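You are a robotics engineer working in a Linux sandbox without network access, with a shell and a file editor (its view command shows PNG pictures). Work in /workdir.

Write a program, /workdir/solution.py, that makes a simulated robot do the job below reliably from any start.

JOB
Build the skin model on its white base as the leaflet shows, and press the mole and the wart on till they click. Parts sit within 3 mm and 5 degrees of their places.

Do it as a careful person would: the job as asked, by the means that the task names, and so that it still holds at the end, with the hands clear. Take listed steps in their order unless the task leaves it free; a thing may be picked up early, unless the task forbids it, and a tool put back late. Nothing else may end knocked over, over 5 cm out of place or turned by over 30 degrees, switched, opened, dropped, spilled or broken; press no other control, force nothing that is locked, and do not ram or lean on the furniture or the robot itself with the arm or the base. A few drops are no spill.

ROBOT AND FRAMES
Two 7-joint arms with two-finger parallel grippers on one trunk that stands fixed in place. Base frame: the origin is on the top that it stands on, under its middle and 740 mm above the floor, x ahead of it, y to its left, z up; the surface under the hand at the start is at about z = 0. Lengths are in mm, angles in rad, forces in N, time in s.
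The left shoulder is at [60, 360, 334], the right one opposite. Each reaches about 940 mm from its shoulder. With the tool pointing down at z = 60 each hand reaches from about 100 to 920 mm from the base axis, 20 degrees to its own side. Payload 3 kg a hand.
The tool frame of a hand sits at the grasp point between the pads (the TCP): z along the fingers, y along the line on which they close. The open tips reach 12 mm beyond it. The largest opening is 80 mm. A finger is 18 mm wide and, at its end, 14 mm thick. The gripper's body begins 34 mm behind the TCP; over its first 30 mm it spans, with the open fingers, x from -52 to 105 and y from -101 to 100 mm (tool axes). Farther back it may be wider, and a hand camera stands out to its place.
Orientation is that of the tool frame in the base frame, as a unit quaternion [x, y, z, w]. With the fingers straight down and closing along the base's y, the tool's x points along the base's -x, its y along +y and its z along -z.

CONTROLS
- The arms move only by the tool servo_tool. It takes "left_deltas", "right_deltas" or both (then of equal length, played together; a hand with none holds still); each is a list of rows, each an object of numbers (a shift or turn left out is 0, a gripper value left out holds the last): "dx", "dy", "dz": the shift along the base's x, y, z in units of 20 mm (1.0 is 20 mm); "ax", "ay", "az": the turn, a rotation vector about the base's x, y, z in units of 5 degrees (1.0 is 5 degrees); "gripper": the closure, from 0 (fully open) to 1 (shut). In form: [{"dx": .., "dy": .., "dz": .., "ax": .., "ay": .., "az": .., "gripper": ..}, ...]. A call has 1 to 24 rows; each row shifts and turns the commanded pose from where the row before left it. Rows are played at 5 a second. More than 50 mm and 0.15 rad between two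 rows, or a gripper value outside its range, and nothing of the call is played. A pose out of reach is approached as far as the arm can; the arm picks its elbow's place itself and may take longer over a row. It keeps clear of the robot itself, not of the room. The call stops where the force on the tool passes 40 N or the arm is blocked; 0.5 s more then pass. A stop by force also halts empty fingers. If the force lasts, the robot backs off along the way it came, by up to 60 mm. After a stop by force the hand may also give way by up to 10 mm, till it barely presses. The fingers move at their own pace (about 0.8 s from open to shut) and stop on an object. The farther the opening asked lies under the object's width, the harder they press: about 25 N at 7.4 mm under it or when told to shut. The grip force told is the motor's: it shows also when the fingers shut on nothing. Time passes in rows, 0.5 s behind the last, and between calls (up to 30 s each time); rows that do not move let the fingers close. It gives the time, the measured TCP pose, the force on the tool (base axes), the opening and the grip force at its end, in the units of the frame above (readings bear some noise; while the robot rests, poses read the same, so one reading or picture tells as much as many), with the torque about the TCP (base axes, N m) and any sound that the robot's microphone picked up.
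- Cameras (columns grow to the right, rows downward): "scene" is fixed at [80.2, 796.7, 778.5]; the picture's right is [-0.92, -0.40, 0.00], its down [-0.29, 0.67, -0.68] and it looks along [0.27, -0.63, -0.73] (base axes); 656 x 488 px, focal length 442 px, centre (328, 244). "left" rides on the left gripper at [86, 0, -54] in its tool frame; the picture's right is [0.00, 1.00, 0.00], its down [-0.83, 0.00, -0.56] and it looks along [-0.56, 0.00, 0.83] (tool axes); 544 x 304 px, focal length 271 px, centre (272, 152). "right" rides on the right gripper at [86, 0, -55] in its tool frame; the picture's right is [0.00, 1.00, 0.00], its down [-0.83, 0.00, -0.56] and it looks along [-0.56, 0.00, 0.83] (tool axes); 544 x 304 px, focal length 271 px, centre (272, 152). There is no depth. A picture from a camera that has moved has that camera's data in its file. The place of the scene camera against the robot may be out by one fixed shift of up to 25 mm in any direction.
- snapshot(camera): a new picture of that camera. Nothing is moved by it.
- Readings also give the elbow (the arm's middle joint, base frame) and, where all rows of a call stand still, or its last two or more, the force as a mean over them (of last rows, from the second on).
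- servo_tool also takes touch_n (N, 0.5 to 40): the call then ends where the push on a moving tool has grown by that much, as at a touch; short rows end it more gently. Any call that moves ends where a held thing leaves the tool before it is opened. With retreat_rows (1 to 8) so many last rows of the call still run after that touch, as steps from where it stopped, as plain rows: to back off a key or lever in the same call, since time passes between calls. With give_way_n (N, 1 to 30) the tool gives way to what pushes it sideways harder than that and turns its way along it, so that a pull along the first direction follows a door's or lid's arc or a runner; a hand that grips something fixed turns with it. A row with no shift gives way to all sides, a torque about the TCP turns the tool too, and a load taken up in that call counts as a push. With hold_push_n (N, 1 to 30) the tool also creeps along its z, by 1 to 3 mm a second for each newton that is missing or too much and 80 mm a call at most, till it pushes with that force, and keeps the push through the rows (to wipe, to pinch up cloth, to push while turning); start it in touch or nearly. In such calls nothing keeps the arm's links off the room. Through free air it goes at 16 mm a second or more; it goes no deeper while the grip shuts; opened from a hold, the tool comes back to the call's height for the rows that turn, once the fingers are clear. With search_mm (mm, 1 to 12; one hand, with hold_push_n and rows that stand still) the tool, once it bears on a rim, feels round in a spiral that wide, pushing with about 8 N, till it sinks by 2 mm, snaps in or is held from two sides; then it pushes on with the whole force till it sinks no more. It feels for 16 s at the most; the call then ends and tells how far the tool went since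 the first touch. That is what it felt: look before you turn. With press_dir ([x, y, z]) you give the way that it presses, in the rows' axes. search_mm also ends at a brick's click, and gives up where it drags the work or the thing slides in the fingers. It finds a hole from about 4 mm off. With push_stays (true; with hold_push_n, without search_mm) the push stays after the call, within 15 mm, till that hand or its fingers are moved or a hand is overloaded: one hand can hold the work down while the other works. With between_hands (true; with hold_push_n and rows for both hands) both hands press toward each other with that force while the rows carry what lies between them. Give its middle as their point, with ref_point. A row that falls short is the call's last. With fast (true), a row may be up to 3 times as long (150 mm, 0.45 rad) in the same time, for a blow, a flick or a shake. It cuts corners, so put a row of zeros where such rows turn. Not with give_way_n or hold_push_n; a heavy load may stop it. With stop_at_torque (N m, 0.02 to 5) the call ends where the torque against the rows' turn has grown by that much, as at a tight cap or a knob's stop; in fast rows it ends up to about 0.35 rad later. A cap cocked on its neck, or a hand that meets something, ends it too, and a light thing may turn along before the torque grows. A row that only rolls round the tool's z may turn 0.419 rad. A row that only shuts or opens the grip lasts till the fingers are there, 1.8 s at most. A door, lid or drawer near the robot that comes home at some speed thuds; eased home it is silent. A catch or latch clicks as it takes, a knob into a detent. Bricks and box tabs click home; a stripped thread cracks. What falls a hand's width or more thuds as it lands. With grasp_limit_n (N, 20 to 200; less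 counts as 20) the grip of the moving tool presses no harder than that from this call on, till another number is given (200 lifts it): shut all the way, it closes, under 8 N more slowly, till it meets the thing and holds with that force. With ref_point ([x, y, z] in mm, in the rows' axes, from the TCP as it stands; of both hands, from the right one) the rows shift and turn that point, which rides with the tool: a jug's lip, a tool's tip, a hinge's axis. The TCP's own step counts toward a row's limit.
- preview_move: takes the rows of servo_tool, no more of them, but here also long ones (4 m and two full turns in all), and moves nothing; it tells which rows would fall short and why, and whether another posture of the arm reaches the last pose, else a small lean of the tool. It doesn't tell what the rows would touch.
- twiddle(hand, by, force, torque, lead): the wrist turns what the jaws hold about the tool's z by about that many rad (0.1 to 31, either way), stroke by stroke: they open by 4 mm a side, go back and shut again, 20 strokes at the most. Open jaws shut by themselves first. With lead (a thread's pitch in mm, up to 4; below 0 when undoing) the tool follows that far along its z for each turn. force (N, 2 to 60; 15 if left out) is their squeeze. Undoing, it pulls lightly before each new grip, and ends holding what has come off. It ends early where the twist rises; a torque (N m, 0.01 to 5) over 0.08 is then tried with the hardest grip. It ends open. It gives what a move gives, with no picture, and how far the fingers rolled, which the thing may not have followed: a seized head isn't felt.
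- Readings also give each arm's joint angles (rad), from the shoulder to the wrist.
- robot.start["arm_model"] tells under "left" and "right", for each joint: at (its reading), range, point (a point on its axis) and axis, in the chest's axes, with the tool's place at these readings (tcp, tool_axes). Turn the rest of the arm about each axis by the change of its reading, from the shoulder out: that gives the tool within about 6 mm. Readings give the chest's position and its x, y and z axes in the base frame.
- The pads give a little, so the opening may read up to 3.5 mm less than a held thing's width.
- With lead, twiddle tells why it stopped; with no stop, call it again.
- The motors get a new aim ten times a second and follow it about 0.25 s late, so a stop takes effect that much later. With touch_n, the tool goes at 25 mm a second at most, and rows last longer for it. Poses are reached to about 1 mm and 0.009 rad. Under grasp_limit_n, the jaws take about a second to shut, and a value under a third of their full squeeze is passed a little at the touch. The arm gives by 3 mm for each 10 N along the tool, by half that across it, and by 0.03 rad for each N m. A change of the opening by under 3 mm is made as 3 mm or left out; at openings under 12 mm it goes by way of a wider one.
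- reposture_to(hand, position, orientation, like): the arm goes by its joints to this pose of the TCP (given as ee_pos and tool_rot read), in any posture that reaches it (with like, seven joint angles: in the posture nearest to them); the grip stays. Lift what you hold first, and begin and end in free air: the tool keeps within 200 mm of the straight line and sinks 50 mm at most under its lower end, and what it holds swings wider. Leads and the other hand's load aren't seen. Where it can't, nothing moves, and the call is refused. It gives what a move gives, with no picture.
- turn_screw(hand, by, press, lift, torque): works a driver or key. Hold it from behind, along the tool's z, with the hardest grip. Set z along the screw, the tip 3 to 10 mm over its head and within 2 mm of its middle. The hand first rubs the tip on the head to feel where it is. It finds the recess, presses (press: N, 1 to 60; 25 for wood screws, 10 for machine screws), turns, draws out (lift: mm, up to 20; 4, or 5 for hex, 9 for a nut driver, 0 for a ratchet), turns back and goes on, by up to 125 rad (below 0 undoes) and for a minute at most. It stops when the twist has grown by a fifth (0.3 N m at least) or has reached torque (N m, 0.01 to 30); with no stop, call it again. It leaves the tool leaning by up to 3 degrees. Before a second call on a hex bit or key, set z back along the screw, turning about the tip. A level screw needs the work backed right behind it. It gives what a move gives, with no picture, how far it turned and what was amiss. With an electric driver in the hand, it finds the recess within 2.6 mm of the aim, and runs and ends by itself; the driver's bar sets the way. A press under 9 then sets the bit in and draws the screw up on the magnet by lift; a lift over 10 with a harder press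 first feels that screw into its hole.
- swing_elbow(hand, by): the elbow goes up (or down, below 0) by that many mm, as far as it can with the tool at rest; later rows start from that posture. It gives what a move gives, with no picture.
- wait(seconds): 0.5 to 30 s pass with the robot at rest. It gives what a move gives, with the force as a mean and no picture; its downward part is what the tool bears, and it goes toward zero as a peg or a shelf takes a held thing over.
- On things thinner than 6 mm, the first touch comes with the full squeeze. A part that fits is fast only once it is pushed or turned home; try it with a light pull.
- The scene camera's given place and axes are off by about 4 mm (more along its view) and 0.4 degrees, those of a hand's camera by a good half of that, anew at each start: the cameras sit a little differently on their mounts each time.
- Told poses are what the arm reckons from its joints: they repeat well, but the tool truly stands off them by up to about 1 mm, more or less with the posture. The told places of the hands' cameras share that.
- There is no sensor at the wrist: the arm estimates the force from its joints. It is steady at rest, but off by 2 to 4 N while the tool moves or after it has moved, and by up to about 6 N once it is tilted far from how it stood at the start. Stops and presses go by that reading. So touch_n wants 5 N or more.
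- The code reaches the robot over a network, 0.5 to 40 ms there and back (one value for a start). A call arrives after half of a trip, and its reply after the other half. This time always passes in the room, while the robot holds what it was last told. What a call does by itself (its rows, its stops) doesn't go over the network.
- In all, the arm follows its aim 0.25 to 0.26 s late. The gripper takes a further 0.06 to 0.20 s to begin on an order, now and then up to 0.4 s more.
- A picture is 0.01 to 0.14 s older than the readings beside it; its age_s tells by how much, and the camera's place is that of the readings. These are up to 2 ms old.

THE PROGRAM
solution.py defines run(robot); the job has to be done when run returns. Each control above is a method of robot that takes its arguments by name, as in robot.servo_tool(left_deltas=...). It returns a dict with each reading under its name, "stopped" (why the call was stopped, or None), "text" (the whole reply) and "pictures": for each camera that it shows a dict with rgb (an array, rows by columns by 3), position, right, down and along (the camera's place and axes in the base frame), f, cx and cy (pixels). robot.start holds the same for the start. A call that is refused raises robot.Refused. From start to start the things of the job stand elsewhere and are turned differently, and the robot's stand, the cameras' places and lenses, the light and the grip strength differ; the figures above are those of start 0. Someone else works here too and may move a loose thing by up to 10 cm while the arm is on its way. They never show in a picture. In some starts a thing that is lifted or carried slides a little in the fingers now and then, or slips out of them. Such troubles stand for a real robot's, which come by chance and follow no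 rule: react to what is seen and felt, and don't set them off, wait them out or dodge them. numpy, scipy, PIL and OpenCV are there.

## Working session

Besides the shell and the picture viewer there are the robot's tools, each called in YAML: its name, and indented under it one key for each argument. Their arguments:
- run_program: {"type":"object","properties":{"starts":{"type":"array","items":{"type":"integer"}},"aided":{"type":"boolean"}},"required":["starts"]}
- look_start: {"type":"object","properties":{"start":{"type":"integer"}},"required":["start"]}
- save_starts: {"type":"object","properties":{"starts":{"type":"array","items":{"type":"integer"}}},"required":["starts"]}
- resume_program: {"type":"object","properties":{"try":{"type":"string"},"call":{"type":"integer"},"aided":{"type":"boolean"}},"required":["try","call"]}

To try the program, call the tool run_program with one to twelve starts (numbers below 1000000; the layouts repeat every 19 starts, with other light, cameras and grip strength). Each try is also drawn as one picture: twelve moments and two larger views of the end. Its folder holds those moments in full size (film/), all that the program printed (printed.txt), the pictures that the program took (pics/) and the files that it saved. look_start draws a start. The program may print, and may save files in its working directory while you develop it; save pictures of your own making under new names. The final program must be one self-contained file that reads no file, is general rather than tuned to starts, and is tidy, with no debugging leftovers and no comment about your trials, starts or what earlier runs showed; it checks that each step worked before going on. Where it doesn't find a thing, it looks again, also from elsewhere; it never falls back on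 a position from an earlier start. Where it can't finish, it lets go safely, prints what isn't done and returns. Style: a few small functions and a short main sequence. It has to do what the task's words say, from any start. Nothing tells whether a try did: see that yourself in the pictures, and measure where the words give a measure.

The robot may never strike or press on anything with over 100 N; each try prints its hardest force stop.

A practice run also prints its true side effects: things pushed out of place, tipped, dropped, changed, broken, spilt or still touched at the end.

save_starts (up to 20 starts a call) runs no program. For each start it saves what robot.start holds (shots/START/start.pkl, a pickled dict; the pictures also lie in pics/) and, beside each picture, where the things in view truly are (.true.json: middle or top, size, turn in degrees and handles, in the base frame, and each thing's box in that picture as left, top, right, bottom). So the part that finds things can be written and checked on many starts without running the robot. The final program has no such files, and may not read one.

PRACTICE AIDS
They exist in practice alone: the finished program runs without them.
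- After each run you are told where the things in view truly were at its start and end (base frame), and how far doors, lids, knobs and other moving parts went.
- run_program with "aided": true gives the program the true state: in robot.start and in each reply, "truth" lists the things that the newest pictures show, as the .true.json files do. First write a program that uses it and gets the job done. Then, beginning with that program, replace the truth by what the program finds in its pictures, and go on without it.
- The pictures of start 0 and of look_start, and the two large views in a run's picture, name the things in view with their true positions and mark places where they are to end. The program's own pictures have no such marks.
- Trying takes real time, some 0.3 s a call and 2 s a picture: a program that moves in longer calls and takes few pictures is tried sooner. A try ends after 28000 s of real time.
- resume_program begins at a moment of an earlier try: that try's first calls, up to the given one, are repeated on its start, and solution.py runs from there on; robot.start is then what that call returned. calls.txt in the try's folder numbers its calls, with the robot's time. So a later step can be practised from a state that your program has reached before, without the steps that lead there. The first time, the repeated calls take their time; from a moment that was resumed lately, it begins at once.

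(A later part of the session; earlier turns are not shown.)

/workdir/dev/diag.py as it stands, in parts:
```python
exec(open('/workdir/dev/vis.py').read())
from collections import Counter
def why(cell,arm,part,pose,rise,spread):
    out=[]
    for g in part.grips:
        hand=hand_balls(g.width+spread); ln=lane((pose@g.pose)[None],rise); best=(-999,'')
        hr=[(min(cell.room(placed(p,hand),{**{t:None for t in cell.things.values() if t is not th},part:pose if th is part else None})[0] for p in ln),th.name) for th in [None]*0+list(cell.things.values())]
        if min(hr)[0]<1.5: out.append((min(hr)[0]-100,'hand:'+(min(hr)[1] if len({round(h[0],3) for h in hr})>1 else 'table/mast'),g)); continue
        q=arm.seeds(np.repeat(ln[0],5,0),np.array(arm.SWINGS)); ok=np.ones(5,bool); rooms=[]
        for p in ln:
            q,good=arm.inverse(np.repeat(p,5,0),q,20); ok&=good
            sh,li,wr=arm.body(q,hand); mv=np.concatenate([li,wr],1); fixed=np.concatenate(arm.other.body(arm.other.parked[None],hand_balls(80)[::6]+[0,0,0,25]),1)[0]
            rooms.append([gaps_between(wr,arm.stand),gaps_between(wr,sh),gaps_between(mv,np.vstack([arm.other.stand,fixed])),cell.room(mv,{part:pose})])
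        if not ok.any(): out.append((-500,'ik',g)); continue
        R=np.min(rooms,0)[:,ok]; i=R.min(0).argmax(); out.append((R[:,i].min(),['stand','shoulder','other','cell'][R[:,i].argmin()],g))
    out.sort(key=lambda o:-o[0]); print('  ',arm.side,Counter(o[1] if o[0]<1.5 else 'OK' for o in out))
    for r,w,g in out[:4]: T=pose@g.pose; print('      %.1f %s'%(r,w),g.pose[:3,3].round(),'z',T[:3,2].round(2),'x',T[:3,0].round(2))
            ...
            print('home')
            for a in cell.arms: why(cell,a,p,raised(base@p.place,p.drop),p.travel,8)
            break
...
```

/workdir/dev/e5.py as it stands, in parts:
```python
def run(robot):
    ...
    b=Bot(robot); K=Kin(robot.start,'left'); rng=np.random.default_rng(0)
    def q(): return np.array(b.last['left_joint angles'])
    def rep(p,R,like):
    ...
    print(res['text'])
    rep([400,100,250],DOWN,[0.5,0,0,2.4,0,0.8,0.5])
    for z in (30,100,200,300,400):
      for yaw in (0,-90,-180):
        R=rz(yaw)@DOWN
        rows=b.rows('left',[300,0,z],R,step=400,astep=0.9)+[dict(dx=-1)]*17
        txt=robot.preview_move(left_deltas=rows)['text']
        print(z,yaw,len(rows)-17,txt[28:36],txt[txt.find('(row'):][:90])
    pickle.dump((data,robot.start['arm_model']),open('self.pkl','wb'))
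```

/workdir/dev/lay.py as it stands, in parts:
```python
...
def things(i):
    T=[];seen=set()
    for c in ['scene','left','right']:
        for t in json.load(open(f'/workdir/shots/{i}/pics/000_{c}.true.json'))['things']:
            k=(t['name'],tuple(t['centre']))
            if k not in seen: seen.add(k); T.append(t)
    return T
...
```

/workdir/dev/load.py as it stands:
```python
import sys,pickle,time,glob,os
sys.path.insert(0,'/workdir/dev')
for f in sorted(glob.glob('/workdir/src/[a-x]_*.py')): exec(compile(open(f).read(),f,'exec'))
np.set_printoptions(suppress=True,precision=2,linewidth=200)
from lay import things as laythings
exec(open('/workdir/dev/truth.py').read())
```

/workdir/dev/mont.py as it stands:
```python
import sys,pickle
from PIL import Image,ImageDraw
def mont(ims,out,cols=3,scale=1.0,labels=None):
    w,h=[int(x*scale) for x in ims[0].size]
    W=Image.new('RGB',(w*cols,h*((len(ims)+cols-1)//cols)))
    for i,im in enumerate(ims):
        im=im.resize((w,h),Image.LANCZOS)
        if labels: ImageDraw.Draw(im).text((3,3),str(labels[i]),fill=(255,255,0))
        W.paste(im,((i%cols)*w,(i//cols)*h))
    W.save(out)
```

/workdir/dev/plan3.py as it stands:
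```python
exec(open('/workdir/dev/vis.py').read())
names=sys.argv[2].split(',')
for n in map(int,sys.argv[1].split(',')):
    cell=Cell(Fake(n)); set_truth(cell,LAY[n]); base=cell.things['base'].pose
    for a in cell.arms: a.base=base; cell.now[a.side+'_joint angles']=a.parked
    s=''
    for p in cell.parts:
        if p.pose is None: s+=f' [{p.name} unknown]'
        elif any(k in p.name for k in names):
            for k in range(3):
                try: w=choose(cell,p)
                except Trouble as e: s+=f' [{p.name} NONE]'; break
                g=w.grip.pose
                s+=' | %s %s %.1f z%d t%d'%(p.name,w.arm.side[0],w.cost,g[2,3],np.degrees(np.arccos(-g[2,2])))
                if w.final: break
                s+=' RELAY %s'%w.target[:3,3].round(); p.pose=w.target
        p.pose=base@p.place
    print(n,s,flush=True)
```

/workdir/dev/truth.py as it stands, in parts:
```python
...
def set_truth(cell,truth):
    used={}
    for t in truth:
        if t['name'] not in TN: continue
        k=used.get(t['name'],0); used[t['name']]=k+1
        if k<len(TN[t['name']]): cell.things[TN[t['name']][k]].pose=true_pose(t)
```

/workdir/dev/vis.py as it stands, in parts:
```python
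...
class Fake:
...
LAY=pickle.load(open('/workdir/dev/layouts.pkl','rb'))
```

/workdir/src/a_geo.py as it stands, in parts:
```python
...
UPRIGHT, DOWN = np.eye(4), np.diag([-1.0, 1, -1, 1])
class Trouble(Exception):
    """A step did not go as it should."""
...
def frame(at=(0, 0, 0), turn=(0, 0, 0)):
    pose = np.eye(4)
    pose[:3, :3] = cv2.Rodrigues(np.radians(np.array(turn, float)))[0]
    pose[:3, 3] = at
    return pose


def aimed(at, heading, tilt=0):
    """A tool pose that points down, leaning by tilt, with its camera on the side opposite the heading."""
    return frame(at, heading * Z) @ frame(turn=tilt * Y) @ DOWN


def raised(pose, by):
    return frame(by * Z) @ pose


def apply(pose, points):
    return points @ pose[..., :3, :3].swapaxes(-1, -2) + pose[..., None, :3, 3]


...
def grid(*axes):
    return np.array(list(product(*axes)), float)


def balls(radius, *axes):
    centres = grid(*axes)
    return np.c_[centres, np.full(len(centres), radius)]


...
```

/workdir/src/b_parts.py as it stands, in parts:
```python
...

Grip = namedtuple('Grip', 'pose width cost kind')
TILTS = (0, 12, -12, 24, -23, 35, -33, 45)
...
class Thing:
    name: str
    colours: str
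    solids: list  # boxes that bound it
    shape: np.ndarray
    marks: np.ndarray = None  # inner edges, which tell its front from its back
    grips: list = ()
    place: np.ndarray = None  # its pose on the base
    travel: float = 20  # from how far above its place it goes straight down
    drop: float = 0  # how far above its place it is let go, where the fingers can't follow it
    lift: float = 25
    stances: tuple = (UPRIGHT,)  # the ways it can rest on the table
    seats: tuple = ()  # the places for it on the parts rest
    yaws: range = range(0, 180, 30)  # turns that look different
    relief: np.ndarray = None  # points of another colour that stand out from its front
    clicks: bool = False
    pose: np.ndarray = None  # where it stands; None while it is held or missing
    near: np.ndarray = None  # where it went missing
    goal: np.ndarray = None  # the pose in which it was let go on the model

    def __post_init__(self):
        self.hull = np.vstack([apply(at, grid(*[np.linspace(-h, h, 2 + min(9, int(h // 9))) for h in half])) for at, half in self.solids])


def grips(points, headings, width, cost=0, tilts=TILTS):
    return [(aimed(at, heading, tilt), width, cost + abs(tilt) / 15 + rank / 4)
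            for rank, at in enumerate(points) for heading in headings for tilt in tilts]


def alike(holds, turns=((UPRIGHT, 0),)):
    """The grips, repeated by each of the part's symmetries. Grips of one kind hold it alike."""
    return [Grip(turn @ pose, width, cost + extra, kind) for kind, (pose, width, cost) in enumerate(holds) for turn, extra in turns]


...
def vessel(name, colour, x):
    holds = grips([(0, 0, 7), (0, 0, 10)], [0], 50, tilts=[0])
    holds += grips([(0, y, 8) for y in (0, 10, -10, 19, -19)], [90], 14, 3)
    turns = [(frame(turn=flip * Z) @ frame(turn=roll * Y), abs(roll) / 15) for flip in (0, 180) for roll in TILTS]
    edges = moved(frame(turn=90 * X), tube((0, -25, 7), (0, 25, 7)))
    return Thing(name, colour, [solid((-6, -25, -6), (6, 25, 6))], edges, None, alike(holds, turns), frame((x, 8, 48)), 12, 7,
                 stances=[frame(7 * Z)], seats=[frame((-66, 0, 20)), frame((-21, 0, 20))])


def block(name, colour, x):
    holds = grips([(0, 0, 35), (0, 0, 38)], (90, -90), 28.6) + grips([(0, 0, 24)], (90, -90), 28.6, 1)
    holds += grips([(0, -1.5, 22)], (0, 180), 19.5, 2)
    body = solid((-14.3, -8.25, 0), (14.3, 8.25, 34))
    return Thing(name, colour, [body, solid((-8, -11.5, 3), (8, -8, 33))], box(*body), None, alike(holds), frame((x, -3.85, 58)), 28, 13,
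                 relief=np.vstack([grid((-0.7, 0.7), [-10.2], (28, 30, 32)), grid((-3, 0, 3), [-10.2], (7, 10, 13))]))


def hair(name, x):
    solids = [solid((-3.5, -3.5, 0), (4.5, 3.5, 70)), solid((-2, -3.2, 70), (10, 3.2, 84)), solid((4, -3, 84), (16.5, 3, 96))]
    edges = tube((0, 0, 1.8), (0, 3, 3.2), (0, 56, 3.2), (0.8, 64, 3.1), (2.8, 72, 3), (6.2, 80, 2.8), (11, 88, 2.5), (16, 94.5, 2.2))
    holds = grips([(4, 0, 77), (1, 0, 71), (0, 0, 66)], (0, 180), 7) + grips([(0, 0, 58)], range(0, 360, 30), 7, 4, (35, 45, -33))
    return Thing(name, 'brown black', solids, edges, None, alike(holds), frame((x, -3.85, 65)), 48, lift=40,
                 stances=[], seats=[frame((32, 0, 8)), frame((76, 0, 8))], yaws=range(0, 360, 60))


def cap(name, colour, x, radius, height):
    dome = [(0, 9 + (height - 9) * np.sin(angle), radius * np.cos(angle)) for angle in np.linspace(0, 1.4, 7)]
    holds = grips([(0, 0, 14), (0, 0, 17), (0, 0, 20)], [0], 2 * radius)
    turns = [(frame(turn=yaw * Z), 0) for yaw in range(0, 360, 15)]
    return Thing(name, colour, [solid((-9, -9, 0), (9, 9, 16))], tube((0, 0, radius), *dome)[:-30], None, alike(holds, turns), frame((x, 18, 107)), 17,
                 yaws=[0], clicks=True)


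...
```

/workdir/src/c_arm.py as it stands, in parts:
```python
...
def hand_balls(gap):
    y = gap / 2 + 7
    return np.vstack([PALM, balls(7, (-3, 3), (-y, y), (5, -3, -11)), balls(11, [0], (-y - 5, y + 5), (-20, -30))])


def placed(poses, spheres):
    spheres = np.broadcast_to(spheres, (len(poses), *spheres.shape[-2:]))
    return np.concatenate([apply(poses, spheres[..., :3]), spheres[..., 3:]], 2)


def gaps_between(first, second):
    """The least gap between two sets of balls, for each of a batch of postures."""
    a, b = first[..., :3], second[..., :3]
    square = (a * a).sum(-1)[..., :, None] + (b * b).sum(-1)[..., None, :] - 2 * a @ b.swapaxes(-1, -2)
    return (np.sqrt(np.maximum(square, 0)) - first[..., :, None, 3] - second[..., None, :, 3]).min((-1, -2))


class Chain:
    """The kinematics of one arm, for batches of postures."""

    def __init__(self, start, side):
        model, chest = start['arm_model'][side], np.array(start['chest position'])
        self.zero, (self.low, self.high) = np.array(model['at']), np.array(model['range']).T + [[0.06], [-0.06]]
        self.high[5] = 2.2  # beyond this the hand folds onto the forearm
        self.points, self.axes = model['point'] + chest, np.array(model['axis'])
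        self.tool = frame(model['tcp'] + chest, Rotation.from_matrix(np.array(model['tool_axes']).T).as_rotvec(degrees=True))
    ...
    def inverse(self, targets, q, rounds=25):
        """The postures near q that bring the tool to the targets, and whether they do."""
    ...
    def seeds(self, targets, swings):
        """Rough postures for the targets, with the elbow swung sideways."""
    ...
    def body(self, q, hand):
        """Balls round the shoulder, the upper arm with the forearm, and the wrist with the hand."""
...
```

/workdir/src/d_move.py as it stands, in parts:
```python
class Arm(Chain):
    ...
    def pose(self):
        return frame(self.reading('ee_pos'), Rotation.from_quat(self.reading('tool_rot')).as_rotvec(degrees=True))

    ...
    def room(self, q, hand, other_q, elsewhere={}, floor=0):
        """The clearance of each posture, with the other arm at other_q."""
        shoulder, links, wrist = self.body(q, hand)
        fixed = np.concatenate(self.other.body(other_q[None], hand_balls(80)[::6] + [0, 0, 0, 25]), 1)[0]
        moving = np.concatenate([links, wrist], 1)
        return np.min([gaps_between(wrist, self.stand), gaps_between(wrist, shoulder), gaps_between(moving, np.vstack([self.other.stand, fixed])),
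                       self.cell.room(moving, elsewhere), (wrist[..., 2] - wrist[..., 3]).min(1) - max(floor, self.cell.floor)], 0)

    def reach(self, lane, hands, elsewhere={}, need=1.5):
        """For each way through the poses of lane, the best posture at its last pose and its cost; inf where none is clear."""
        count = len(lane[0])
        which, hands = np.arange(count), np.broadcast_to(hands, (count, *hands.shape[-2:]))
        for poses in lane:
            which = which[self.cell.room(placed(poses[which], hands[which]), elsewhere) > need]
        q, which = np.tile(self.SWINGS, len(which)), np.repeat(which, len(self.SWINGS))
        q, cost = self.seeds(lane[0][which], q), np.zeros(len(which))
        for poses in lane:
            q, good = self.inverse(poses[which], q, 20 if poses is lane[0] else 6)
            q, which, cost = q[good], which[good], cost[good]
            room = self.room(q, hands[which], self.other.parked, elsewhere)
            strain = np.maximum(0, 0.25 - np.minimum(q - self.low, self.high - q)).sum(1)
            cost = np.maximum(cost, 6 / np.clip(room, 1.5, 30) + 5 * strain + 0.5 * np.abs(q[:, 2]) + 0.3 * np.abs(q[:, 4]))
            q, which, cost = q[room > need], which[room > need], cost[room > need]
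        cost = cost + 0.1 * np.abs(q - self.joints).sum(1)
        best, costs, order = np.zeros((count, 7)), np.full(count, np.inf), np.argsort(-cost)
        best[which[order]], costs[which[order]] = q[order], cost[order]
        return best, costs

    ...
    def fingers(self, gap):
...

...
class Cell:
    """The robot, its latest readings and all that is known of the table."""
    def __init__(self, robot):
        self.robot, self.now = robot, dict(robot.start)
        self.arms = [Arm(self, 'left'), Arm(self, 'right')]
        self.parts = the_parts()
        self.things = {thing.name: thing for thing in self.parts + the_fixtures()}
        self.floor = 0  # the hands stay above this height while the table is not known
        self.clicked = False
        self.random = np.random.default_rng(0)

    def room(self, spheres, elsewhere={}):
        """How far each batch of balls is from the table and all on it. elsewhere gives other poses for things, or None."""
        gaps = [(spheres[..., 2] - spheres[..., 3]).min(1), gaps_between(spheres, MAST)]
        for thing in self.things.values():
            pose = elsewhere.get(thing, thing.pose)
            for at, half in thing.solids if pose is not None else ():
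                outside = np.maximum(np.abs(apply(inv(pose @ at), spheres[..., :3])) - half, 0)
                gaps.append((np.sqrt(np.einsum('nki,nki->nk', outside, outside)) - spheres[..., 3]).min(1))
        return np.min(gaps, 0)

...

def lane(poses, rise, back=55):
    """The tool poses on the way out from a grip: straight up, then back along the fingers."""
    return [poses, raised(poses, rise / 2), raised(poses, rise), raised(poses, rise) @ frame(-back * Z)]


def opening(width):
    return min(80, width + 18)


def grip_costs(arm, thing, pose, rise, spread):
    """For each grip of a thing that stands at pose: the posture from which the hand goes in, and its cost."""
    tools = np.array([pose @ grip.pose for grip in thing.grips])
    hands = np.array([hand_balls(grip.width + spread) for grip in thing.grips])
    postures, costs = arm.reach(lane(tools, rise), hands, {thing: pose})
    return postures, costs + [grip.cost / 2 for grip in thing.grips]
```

```bash
cd /workdir; cat > dev/d2.py <<'EOF'
exec(open('/workdir/dev/vis.py').read())
n=10; cell=Cell(Fake(n)); set_truth(cell,LAY[n]); base=cell.things['base'].pose
for a in cell.arms: a.base=base; cell.now[a.side+'_joint angles']=a.parked
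p=cell.things['wart']; arm=cell.arms[1]; print(arm.low,arm.high,np.array(cell.robot.start['arm_model']['right']['range']).T)
for t in cell.things.values():
    if t.pose is not None and norm(t.pose[:2,3]-p.pose[:2,3])<300: print(t.name,t.pose[:3,3])
for o in cell.parts[:-1]: o.pose=base@o.place
rng=np.random.default_rng(0); res=[]
for hi in (2.2,3.0):
  arm.high[5]=min(hi,cell.robot.start['arm_model']['right']['range'][5][1]-.06); res=[]
  for h in range(0,360,15):
    for tl in (0,12,-12,24,-23,35,-33,45,55):
        T=aimed(p.pose[:3,3]+20*Z,h,tl); hand=hand_balls(40)
        if cell.room(placed(T[None],hand),{p:None})[0]<1: continue
        q=rng.uniform(arm.low,arm.high,(60,7)); q,g=arm.inverse(np.repeat(T[None],60,0),q,60)
        if not g.any(): continue
        q=q[g]; sh,li,wr=arm.body(q,hand); R=np.array([gaps_between(wr,arm.stand),gaps_between(wr,sh),cell.room(np.concatenate([li,wr],1),{p:None})]); i=R.min(0).argmax()
        res.append((R[:,i].min(),h,tl,R[:,i].round(),q[i].round(2)))
  res.sort(key=lambda r:-r[0]); print(hi)
  for r in res[:8]: print(r[1:])
EOF
python dev/d2.py; ls dev/e5.py dev/e6.py; head -c 1500 dev/e6.py; cat runs/011_start16/printed.txt | head -40 | cut -c1-200
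```

```text
[-2.8  -1.67 -2.8   0.16 -2.8  -0.52 -3.59] [2.8  1.67 2.8  2.98 2.8  2.2  2.02] [[-2.86 -1.73 -2.86  0.1  -2.86 -0.58 -3.65]
 [ 2.86  1.73  2.86  3.04  2.86  3.12  2.08]]
artery [ 264. -333.   20.]
vein [ 284. -373.   20.]
dermis [ 290. -243.    0.]
left hair [ 306.52 -417.55    8.  ]
right hair [ 326.52 -457.55    8.  ]
wart [ 113. -466.    0.]
rest [ 293. -392.    0.]
2.2
(120, -33, array([  4., 129.,   6.]), array([ 1.79, -0.68, -2.79,  2.61,  2.73, -0.52,  0.46]))
(105, -33, array([  3., 132.,   6.]), array([-1.  ,  0.66, -0.28,  2.61, -2.75, -0.51, -0.38]))
(300, 55, array([ 2., 50.,  7.]), array([ 0.78,  1.57, -1.04,  2.73,  1.27,  1.93, -1.01]))
(285, 55, array([ 2., 84.,  7.]), array([-0.  , -1.66, -2.12,  2.73, -1.3 ,  1.98,  1.08]))
(135, -33, array([  2., 134.,   6.]), array([-1.07,  0.65,  0.21,  2.61,  2.78, -0.5 ,  0.29]))
(315, 55, array([ 1., 43.,  7.]), array([ 0.78,  1.27, -1.01,  2.77,  1.11,  1.55, -0.98]))
(90, -33, array([ -1., 127.,   7.]), array([ 2.01, -0.66,  2.8 ,  2.64, -2.58, -0.52, -0.46]))
(270, 55, array([-3., 39.,  7.]), array([-0.01,  0.81, -0.94,  2.8 ,  0.99,  1.33, -0.6 ]))
3.0
(120, -33, array([  4., 129.,   6.]), array([-1.36,  0.68,  0.35,  2.61,  2.73, -0.52,  0.46]))
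(105, -33, array([  4., 129.,   7.]), array([ 2.18, -0.67,  2.8 ,  2.61, -2.7 , -0.52, -0.43]))
(300, 55, array([ 2., 45.,  7.]), array([ 0.45,  1.02, -0.99,  2.78,  1.  ,  1.4 , -0.81]))
(285, 55, array([  2., 103.,   7.]), array([ 1.49, -0.39, -2.8 ,  2.87, -0.12,  0.87,  0.17]))
(135, -33, array([  2., 130.,   6.]), array([-1.16,  0.67,  0.32,  2.62,  2.66, -0.52,  0.43]))
(315, 55, array([ 1., 44.,  7.]), array([-2.32, -1.34,  2.13,  2.76,  1.15,  1.63, -1.01]))
(90, -33, array([ -1., 127.,   7.]), array([ 2.01, -0.66,  2.8 ,  2.64, -2.58, -0.52, -0.46]))
(270, 55, array([-3., 79.,  7.]), array([ 0.97, -0.47, -2.54,  2.88, -0.25,  0.86,  0.35]))
dev/e5.py
dev/e6.py
import re,pickle,time
def run(robot):
    np.set_printoptions(suppress=True,precision=2,linewidth=200)
    cell=Cell(robot); set_truth(cell,robot.start['truth'])
    L,R=cell.arms
    L.park(); R.park()
    print(cell.now['t'],L.joints,R.joints)
    t=aimed((380,0,300),40)[None]; R.travel(R.inverse(t,R.seeds(t,0))[0][0])
    print(cell.now['t'],R.joints,R.pose)
    def row(a,b):
        d,w=change(a,b); return dict(zip(('dx','dy','dz','ax','ay','az'),np.r_[d/20,w/5].tolist()))
    def first_short(poses):
        rows=[row(a,b) for a,b in zip([R.pose]+poses,poses)]
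        txt=robot.preview_move(right_deltas=rows)['text']
        m=re.search(r'\(row (\d+):([^;)]*)',txt)
        return (int(m.group(1))-1,m.group(2)) if m else (None,txt)
    out=[]; t0=time.time()
    jobs=[((60,360),az,z,h,tl) for az in (-20,-70) for z in (25,55,110,160) for h,tl in ((0,0),(45,0),(90,0),(135,0),(180,0),(-90,0),(180,35),(0,-25))]
    jobs+=[((0,0),az,z,h,tl) for az in (20,-25) for z in (20,45,110,200) for h,tl in ((0,0),(45,0),(90,0),(135,0),(180,0),(-90,0),(0,35),(180,-25))]
    for c,az,z,h,tl in jobs:
        d=frame(turn=az*Z)[:3,0]; c3=np.array([*c,z]); 
        H=(az+h+180-40)%360-180+40
        P=lambda r:aimed(c3+d*r,H,tl)
        pre=[aimed((380,0,300),40+(H-40)/2),raised(P(300),100)]
        rs=np.arange(290,50,-12.)
        k,why=first_short(pre+[P(r) for r in rs])
        if k is None or k<3: print(c,az,z,h,tl,'--',k,why[:80]); continue
        rs2=rs[k-3]-np.arange(0,20.)
        k2[ True] [[ 0.09 -0.74 -0.27  2.83 -1.99 -0.01  1.77]]
[ True] [[ 0.89 -1.03 -0.79  2.82 -2.63  0.32  2.02]]
[ True] [[-0.28 -1.01 -0.01  2.96 -1.88  0.33  1.98]]
[ True] [[-0.09 -1.18 -0.3   2.95 -1.37  1.19  1.6 ]]
[ True] [[ 0.1  -0.75 -0.29  2.84 -1.96  0.    1.74]]
[ True] [[ 0.89 -1.03 -0.79  2.82 -2.63  0.32  2.02]]
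[ True] [[-0.27 -1.01 -0.01  2.96 -1.88  0.34  1.97]]
[ True] [[-0.08 -1.18 -0.3   2.95 -1.37  1.2   1.6 ]]
```

```bash
cd /workdir; python - <<'EOF'
def sub(f,a,b,n=1):
    s=open(f).read(); assert a in s,(f,a); open(f,'w').write(s.replace(a,b,n))
f='src/b_parts.py'
sub(f,"Grip = namedtuple('Grip', 'pose width cost kind')","Grip = namedtuple('Grip', 'pose width cost drop kind')  # drop: how far above its place the part is let go, as the fingers can't follow it")
sub(f,"""    drop: float = 0  # how far above its place it is let go, where the fingers can't follow it
""","")
sub(f,"""def grips(points, headings, width, cost=0, tilts=TILTS):
    return [(aimed(at, heading, tilt), width, cost + abs(tilt) / 15 + rank / 4)""","""def grips(points, headings, width, cost=0, tilts=TILTS, drop=0):
    return [(aimed(at, heading, tilt), width, cost + abs(tilt) / 15 + rank / 4, drop)""")
sub(f,"return [Grip(turn @ pose, width, cost + extra, kind) for kind, (pose, width, cost) in enumerate(holds) for turn, extra in turns]",
 "return [Grip(turn @ pose, width, cost + extra, drop, kind) for kind, (pose, width, cost, drop) in enumerate(holds) for turn, extra in turns]")
sub(f,"[0], 50, tilts=[0])","[0], 50, tilts=[0], drop=7)")
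sub(f,"[90], 14, 3)","[90], 14, 3, drop=7)")
sub(f,"frame((x, 8, 48)), 12, 7,","frame((x, 8, 48)), 19,")
sub(f,"""    holds = grips([(0, 0, 35), (0, 0, 38)], (90, -90), 28.6) + grips([(0, 0, 24)], (90, -90), 28.6, 1)
    holds += grips([(0, -1.5, 22)], (0, 180), 19.5, 2)""","""    holds = grips([(0, 0, 35), (0, 0, 38)], (90, -90), 28.6, drop=13) + grips([(0, 0, 24)], (90, -90), 28.6, 1, drop=13)
    holds += grips([(0, -1.5, 22)], (0, 180), 19.5, 2, drop=13)""")
sub(f,"frame((x, -3.85, 58)), 28, 13,","frame((x, -3.85, 58)), 41,")
sub(f,"grips([(0, 0, 58)], range(0, 360, 30), 7, 4, (35, 45, -33))","grips([(0, 0, 48)], range(0, 360, 20), 7, 1, (45, 55), drop=10)")
sub(f,"frame((x, -3.85, 65)), 48, lift=40","frame((x, -3.85, 65)), 48, lift=40")
f='src/d_move.py'
sub(f,'''def lane(poses, rise, back=55):
    """The tool poses on the way out from a grip: straight up, then back along the fingers."""
    return [poses, raised(poses, rise / 2), raised(poses, rise), raised(poses, rise) @ frame(-back * Z)]
''','''def lane(poses, rise, drops=0):
    """The tool poses on the way out from grips: straight up, then back along the fingers."""
    low, top = poses + np.multiply.outer(drops, frame(Z) - UPRIGHT), raised(poses, rise)
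    return [low, (low + top) / 2, top, top @ frame(-55 * Z)]
''')
sub(f,'''def grip_costs(arm, thing, pose, rise, spread):
    """For each grip of a thing that stands at pose: the posture from which the hand goes in, and its cost."""
    tools = np.array([pose @ grip.pose for grip in thing.grips])
    hands = np.array([hand_balls(grip.width + spread) for grip in thing.grips])
    postures, costs = arm.reach(lane(tools, rise), hands, {thing: pose})
    return postures, costs + [grip.cost / 2 for grip in thing.grips]
''','')
sub(f,'''def opening(width):
    return min(80, width + 18)
''','')
sub(f,"""        q, which = np.tile(self.SWINGS, len(which)), np.repeat(which, len(self.SWINGS))
        q, cost = self.seeds(lane[0][which], q), np.zeros(len(which))
        for poses in lane:
            q, good = self.inverse(poses[which], q, 20 if poses is lane[0] else 6)
""","""        swings = np.r_[self.SWINGS, np.full(self.cell.effort, np.nan)]
        q, which = np.tile(swings, len(which)), np.repeat(which, len(swings))
        q, cost = self.seeds(lane[0][which], q), np.zeros(len(which))
        q = np.where(np.isnan(q[:, :1]), self.cell.random.uniform(self.low, self.high, q.shape), q)
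        for poses in lane:
            q, good = self.inverse(poses[which], q, 20 + self.cell.effort if poses is lane[0] else 6)
""")
sub(f,"""        self.clicked = False
""","""        self.effort = 0  # how many random postures are tried beside the usual ones
        self.clicked = False
""")
EOF
cat > src/f_plan.py <<'EOF'


# ---------------------------------------------------------------- choosing arms and grips

Option = namedtuple('Option', 'cost grip posture')  # the posture is that from which the hand goes in
Way = namedtuple('Way', 'cost arm grip start target end final')  # start and end are the postures over the two ends
TO_TAKE, TO_LEAVE = 18, 8  # by how much the fingers open beyond the part's width


def options(arm, part, pose, rise, spread, drops=0):
    """The grips that the arm can reach on the part at this pose, the cheapest first."""
    tools = np.array([pose @ grip.pose for grip in part.grips])
    hands = np.array([hand_balls(grip.width + spread) for grip in part.grips])
    postures, costs = arm.reach(lane(tools, rise, drops), hands, {part: None if np.any(drops) else pose})
    costs += [grip.cost / 2 for grip in part.grips]
    return [Option(costs[i], part.grips[i], postures[i]) for i in np.argsort(costs) if costs[i] < np.inf]


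def ways_home(arm, part):
    """For each kind of grip, the cheapest one at the part's place."""
    homes = options(arm, part, arm.base @ part.place, part.travel, TO_LEAVE, [grip.drop for grip in part.grips])
    return {home.grip.kind: home for home in homes[::-1]}


def free_spots(cell, part):
    """Poses in which the part could stand on the table, clear of everything."""
    spots = np.array([frame((x, y, -part.hull[:, 2].min()), yaw * Z)
                      for x, y, yaw in grid(range(250, 551, 50), range(-450, 451, 50), range(0, 360, 45))])
    outline = np.c_[part.hull[::3, :2], np.full((len(part.hull[::3]), 2), (45, 40))]
    spots = spots[cell.room(placed(spots, outline), {part: None}) > 1]
    return spots[np.argsort(norm(spots[:, :2, 3] - (part.pose[:2, 3] + (400, 0)) / 2, axis=1) + cell.random.uniform(0, 300, len(spots)))[:100]]


def free_holes(cell, part):
    """Poses in which a hair could stand: turned any way, in its follicle or on the rest."""
    seats = [cell.things['base'].pose @ part.place] + [cell.things['rest'].pose @ seat for seat in part.seats]
    free = [seat for seat in seats if cell.room(placed(seat[None], balls(1, [0], [0], [50])), {part: None}) > 0]
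    return np.array([seat @ frame(turn=yaw * Z) for seat in free for yaw in range(0, 360, 15)])


def stage_costs(arm, part, spots, choices, spread):
    """For each spot, the best of these options: its cost, its index and its posture."""
    tools = (spots[:, None] @ np.array([choice.grip.pose for choice in choices])).reshape(-1, 4, 4)
    hands = np.tile([hand_balls(choice.grip.width + spread) for choice in choices], (len(spots), 1, 1))
    postures, costs = arm.reach(lane(tools, max(part.lift, part.travel * (not part.stances))), hands, {part: None})
    costs = costs.reshape(len(spots), -1) + [choice.cost for choice in choices]
    best = costs.argmin(1)
    return costs.min(1), best, postures.reshape(len(spots), -1, 7)[np.arange(len(spots)), best]


def relays(cell, part, ups, homes):
    """Ways to set the part down where one of the arms can take it on to its place."""
    spots = free_spots(cell, part) if part.stances else free_holes(cell, part)
    count, onward = 500 // max(1, len(spots)), np.full(len(spots), np.inf)
    for arm in (arm for arm in cell.arms if homes[arm] and len(spots)):
        onward = np.minimum(onward, stage_costs(arm, part, spots, sorted(homes[arm].values(), key=lambda home: home.cost)[:count], TO_TAKE)[0])
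    for arm in (arm for arm in cell.arms if ups[arm] and len(spots)):
        costs, best, postures = stage_costs(arm, part, raised(spots, 1), ups[arm][:count], TO_LEAVE)
        i = np.argmin(costs + onward)
        _, grip, start = ups[arm][best[i]]
        yield Way(costs[i] + onward[i], arm, grip, start, spots[i], postures[i], False)


def ways(cell, part):
    ups = {arm: options(arm, part, part.pose, part.lift, TO_TAKE) for arm in cell.arms}
    homes = {arm: ways_home(arm, part) for arm in cell.arms}
    direct = [Way(up.cost + home.cost, arm, up.grip, up.posture, arm.base @ part.place @ home.grip.pose @ inv(up.grip.pose), home.posture, True)
              for arm in cell.arms for up in ups[arm] if (home := homes[arm].get(up.grip.kind))]
    return direct if any(way.cost < 9 for way in direct) else direct + list(relays(cell, part, ups, homes))


def choose(cell, part):
    """The best way to bring the part to its place, or at least nearer to it."""
    for cell.effort in 0, 25:
        good = [way for way in ways(cell, part) if way.cost < np.inf]
        cell.effort = 0
        if good:
            return min(good, key=lambda way: way.cost)
    raise Trouble(f'no way to bring the {part.name} to its place')
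EOF
python -V; export OMP_NUM_THREADS=1; time (python dev/plan3.py 0,7,9,16 hair > v/p1.txt 2>&1 & python dev/plan3.py 10,11 wart > v/p2.txt 2>&1; wait); cat v/p1.txt v/p2.txt
```

```text
Python 3.13.15
0  | left hair r 3.4 z77 t11 | right hair r 2.7 z77 t0
7  | left hair r 4.0 z77 t0 | right hair r 7.6 z77 t24
9  | left hair r 6.9 z77 t24 | right hair r 6.0 z77 t0 RELAY [ 342. -665.    8.] | right hair r 6.1 z77 t0 RELAY [ 342. -665.    8.] | right hair r 6.1 z77 t0 RELAY [ 342. -665.    8.]
16  | left hair l 7.2 z77 t0 RELAY [337. -33.   8.] | left hair l 7.1 z77 t0 RELAY [337. -33.   8.] | left hair l 7.1 z77 t0 RELAY [337. -33.   8.] | right hair r 4.1 z77 t22
10  [wart NONE]
11  | wart l 6.7 z20 t32
real	0m30.283s
user	0m51.075s
sys	0m5.212s
```

```bash
cd /workdir; python - <<'EOF'
def sub(f,a,b,n=1):
    s=open(f).read(); assert a in s,(f,a); open(f,'w').write(s.replace(a,b,n))
f='src/d_move.py'
sub(f,"""            for at, half in thing.solids if pose is not None else ():
                outside = np.maximum(np.abs(apply(inv(pose @ at), spheres[..., :3])) - half, 0)
                gaps.append((np.sqrt(np.einsum('nki,nki->nk', outside, outside)) - spheres[..., 3]).min(1))
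""","""            gaps += [] if pose is None else [gaps_to(thing, pose, spheres)]
""")
sub(f,"""        self.things = {""","""        for part in self.parts:
            part.grips = [grip for grip in part.grips if gaps_to(part, inv(grip.pose), hand_balls(grip.width + 8)[None]) > 1.5]
        self.things = {""")
f='src/c_arm.py'
sub(f,'''class Chain:''','''def gaps_to(thing, pose, spheres):
    """The least gap between a thing at this pose and a set of balls, for each of a batch."""
    outside = np.array([np.maximum(np.abs(apply(inv(pose @ at), spheres[..., :3])) - half, 0) for at, half in thing.solids])
    return (np.sqrt(np.einsum('snki,snki->snk', outside, outside)) - spheres[..., 3]).min((0, 2))


class Chain:''')
f='src/f_plan.py'
sub(f,"{part: None if np.any(drops) else pose}","{part: pose}")
f='src/b_parts.py'
sub(f,"holds = grips([(0, 0, 14), (0, 0, 17), (0, 0, 20)], [0], 2 * radius)","holds = grips([(0, 0, 14), (0, 0, 17), (0, 0, 20)], [0], 2 * radius) + grips([(-4, 0, 16), (-4, 0, 18)], [0], 2 * radius, 1, (-33, 55, 60))")
EOF
cat > dev/d3.py <<'EOF'
exec(open('/workdir/dev/vis.py').read())
cell=Cell(Fake(10))
from collections import Counter
for p in cell.parts: print(p.name,len(p.grips),end='; ')
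print(Counter((round(g.pose[2,3]),round(np.degrees(np.arccos(-g.pose[2,2])))) for g in cell.things['left hair'].grips))
print([(round(np.degrees(np.arctan2(g.pose[1,2],g.pose[0,2])))) for g in cell.things['left hair'].grips if g.drop])
EOF
python dev/d3.py; export OMP_NUM_THREADS=1; time (python dev/plan3.py 0,7,9,16 hair > v/p1.txt 2>&1 & python dev/plan3.py 10,11 wart > v/p2.txt 2>&1; wait); cat v/p1.txt v/p2.txt
```

```text
fat 250; artery 672; vein 672; dermis 100; left follicle 64; gland 64; right follicle 64; skin 310; left hair 72; right hair 72; mole 612; wart 720; Counter({(48, 55): 18, (48, 45): 13, (77, 12): 4, (71, 12): 4, (77, 0): 2, (77, 24): 2, (77, 23): 2, (77, 35): 2, (77, 33): 2, (77, 45): 2, (71, 0): 2, (71, 24): 2, (71, 23): 2, (71, 35): 2, (71, 33): 2, (71, 45): 2, (66, 0): 2, (66, 12): 2, (66, 23): 1, (66, 33): 1, (66, 24): 1, (66, 35): 1, (66, 45): 1})
[180, -160, -140, -120, -120, -100, -100, -80, -80, -60, -60, -40, -40, -20, -20, 0, 0, 20, 20, 40, 40, 60, 60, 80, 80, 100, 100, 120, 120, 140, 160]
0  | left hair r 4.3 z77 t11 | right hair r 3.9 z77 t0
7  | left hair r 5.2 z77 t0 | right hair r 7.9 z71 t11
9  | left hair r 8.1 z77 t24 | right hair r 7.8 z77 t0 RELAY [ 342. -665.    8.] | right hair r 7.9 z77 t32
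16  [left hair NONE] | right hair r 5.1 z77 t22
10  [wart NONE]
11  | wart l 6.7 z20 t32
real	0m43.365s
user	1m7.705s
sys	0m8.093s
```

```bash
cd /workdir; sed -i 's/def why(cell,arm,part,pose,rise,spread):/def why(cell,arm,part,pose,rise,spread,drop=0):/; s/ln=lane((pose@g.pose)\[None\],rise)/ln=lane((pose@g.pose)[None],rise,drop*g.drop)/; s/raised(base@p.place,p.drop),p.travel,8/base@p.place,p.travel,8,1/' dev/diag.py; python dev/diag.py 16 'left hair' | tail -11; sed -i 's/^        q=rng.uniform.*/        q=rng.uniform(arm.low,arm.high,(60,7)); ln=lane(T[None],25); R=[]; g=True\n        for P in ln:\n            q,gg=arm.inverse(np.repeat(P,60,0),q,60 if P is ln[0] else 10); g=g\&gg; sh,li,wr=arm.body(q,hand); R.append([gaps_between(wr,arm.stand),gaps_between(wr,sh),cell.room(np.concatenate([li,wr],1),{p:None})])/; s/^        q=q\[g\];.*/        q=q[g]; R=np.min(R,0)[:,g]; i=R.min(0).argmax()/; s/(0,12,-12,24,-23,35,-33,45,55)/(-23,-28,-33,45,50,55,60)/; s/for hi in (2.2,3.0)/for hi in (2.2,)/; s/T=aimed(p.pose\[:3,3\]+20\*Z,h,tl)/T=frame(p.pose[:3,3],h*Z)@aimed((-4*np.sign(tl),0,18),0,tl)/' dev/d2.py; python dev/d2.py | tail -8
```

```text
home
   left Counter({'ik': 43, 'hand:left hair': 28, 'shoulder': 1})
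      -26.3 shoulder [ 0.  0. 48.] z [-0.    0.82 -0.57] x [-0.    0.57  0.82]
      -98.5 hand:left hair [ 0.  0. 48.] z [-0.24 -0.66 -0.71] x [-0.24 -0.66  0.71]
      -98.5 hand:left hair [ 0.  0. 48.] z [ 0.24 -0.66 -0.71] x [ 0.24 -0.66  0.71]
      -98.6 hand:left hair [ 0.  0. 48.] z [-0.28 -0.77 -0.57] x [-0.2  -0.54  0.82]
   right Counter({'hand:left hair': 28, 'other': 27, 'ik': 17})
      -16.8 other [ 4.  0. 77.] z [-0.    0.71 -0.71] x [-0.    0.71  0.71]
      -20.6 other [ 1.  0. 71.] z [-0.    0.71 -0.71] x [-0.    0.71  0.71]
      -21.9 other [ 0.  0. 48.] z [-0.    0.82 -0.57] x [-0.    0.57  0.82]
      -28.3 other [ 1.  0. 71.] z [-0.    0.57 -0.82] x [-0.    0.82  0.57]
(285, 55, array([-2., 30.,  5.]), array([ 0.29,  0.83, -1.22,  2.75,  0.77,  1.47, -0.62]))
(300, 55, array([-2., 32.,  5.]), array([-2.7 , -0.8 ,  1.93,  2.75,  0.7 ,  1.4 , -0.65]))
(315, 55, array([-3., 95.,  5.]), array([-0.56,  0.18, -0.33,  2.82, -0.05,  1.11, -0.08]))
(270, 55, array([-6., 51.,  5.]), array([ 2.47, -0.21,  2.49,  2.82,  0.31,  1.14, -0.09]))
(330, 55, array([-9., 37.,  5.]), array([-2.57, -0.45,  2.02,  2.84,  0.27,  1.11, -0.45]))
(330, 50, array([-10.,  42.,   5.]), array([-1.52,  0.09,  0.71,  2.91, -0.29,  1.05,  0.01]))
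(270, 50, array([-11.,  45.,   5.]), array([-0.18, -1.67, -1.91,  2.77, -1.13,  1.95,  1.19]))
(315, 50, array([-12.,  63.,   5.]), array([ 2.8 , -0.09,  2.58,  2.89, -0.06,  1.04, -0.08]))
```

```bash
cd /workdir; python - <<'EOF'
def sub(f,a,b,n=1):
    s=open(f).read(); assert a in s,(f,a); open(f,'w').write(s.replace(a,b,n))
f='src/b_parts.py'
sub(f,"grips([(-4, 0, 16), (-4, 0, 18)], [0], 2 * radius, 1, (-33, 55, 60))","grips([(4, 0, 18)], [0], 2 * radius, 1, [55])")
sub(f,"range(0, 360, 20), 7, 1, (45, 55), drop=10)","range(0, 360, 20), 32, 1, (45, 55), drop=10)")
EOF
export OMP_NUM_THREADS=1; time (python dev/plan3.py 0,7,9,16 hair > v/p1.txt 2>&1 & python dev/plan3.py 10,11 wart > v/p2.txt 2>&1; wait); cat v/p1.txt v/p2.txt;  python dev/diag.py 16 'left hair' | tail -11
```

```text
0  | left hair r 4.3 z77 t11 | right hair r 3.9 z77 t0
7  | left hair r 5.2 z77 t0 | right hair r 7.9 z71 t11
9  | left hair r 7.9 z48 t45 | right hair r 7.9 z48 t54
16  | left hair r 8.0 z48 t45 | right hair r 5.1 z77 t22
10  | wart r 8.1 z18 t54
11  | wart l 6.7 z20 t32
home
   left Counter({'ik': 56, 'OK': 9, 'hand:base': 5, 'stand': 1, 'shoulder': 1})
      4.7 cell [ 0.  0. 48.] z [-0.53 -0.63 -0.57] x [-0.37 -0.44  0.82]
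      4.3 cell [ 0.  0. 48.] z [-0.45 -0.54 -0.71] x [-0.45 -0.54  0.71]
      4.2 cell [ 0.  0. 48.] z [-0.71 -0.41 -0.57] x [-0.5  -0.29  0.82]
      4.2 cell [ 0.  0. 48.] z [-0.61 -0.35 -0.71] x [-0.61 -0.35  0.71]
   right Counter({'other': 33, 'ik': 30, 'hand:base': 5, 'OK': 3, 'cell': 1})
      3.7 cell [ 0.  0. 48.] z [-0.28  0.77 -0.57] x [-0.2   0.54  0.82]
      3.5 cell [ 0.  0. 48.] z [-0.81  0.14 -0.57] x [-0.56  0.1   0.82]
      3.3 cell [ 0.  0. 48.] z [-0.7   0.12 -0.71] x [-0.7   0.12  0.71]
      -16.8 other [ 4.  0. 77.] z [-0.    0.71 -0.71] x [-0.    0.71  0.71]
real	0m8.131s
user	0m13.698s
sys	0m0.996s
```

```bash
cd /workdir; df -h . | tail -1; du -sh runs; ls runs/016_start14/pics | head -8; head -c 700 runs/016_start14/calls.txt; cat runs/016_start14/pics/$(ls runs/016_start14/pics | sed -n 7p) | head -c 500
```

```text
/dev/vda        252G  3.0G   79G   4% /
1.5G	runs
000_left.json
000_left.png
000_right.json
000_right.png
000_scene.json
000_scene.png
009_left.json
009_left.png
1 1.8 s servo_tool
2 3.1 s servo_tool
3 4.7 s reposture_to
4 6.2 s reposture_to
5 7.8 s reposture_to
6 9.3 s reposture_to
7 10.9 s reposture_to
8 10.9 s snapshot
9 12.5 s reposture_to
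10 13.9 s reposture_to
11 13.9 s snapshot
12 16.6 s reposture_to
13 16.6 s snapshot
14 19.1 s reposture_to
15 19.1 s snapshot
16 21.5 s reposture_to
17 23.7 s reposture_to
18 25.0 s reposture_to
19 25.0 s snapshot
20 26.6 s reposture_to
21 28.1 s reposture_to
22 28.1 s snapshot
23 29.7 s reposture_to
24 31.1 s reposture_to
25 31.1 s snapshot
26 33.2 s reposture_to
27 33.2 s snapshot
28 34.7 s reposture_to
29 36.0 s reposture_to
30 36.0 s snapshot
31 39.1 s reposture_to
32 39.1 s snapshot
33 41.8 s reposture_to
{"position": [137.8, 466.7, 455.1], "right": [-0.9818, 0.19, -0.0028], "down": [0.1834, 0.9508, 0.2498], "along": [0.0502, 0.2448, -0.9682], "f": 271.2, "cx": 272.0, "cy": 152.0, "age_s": 0.041}
```

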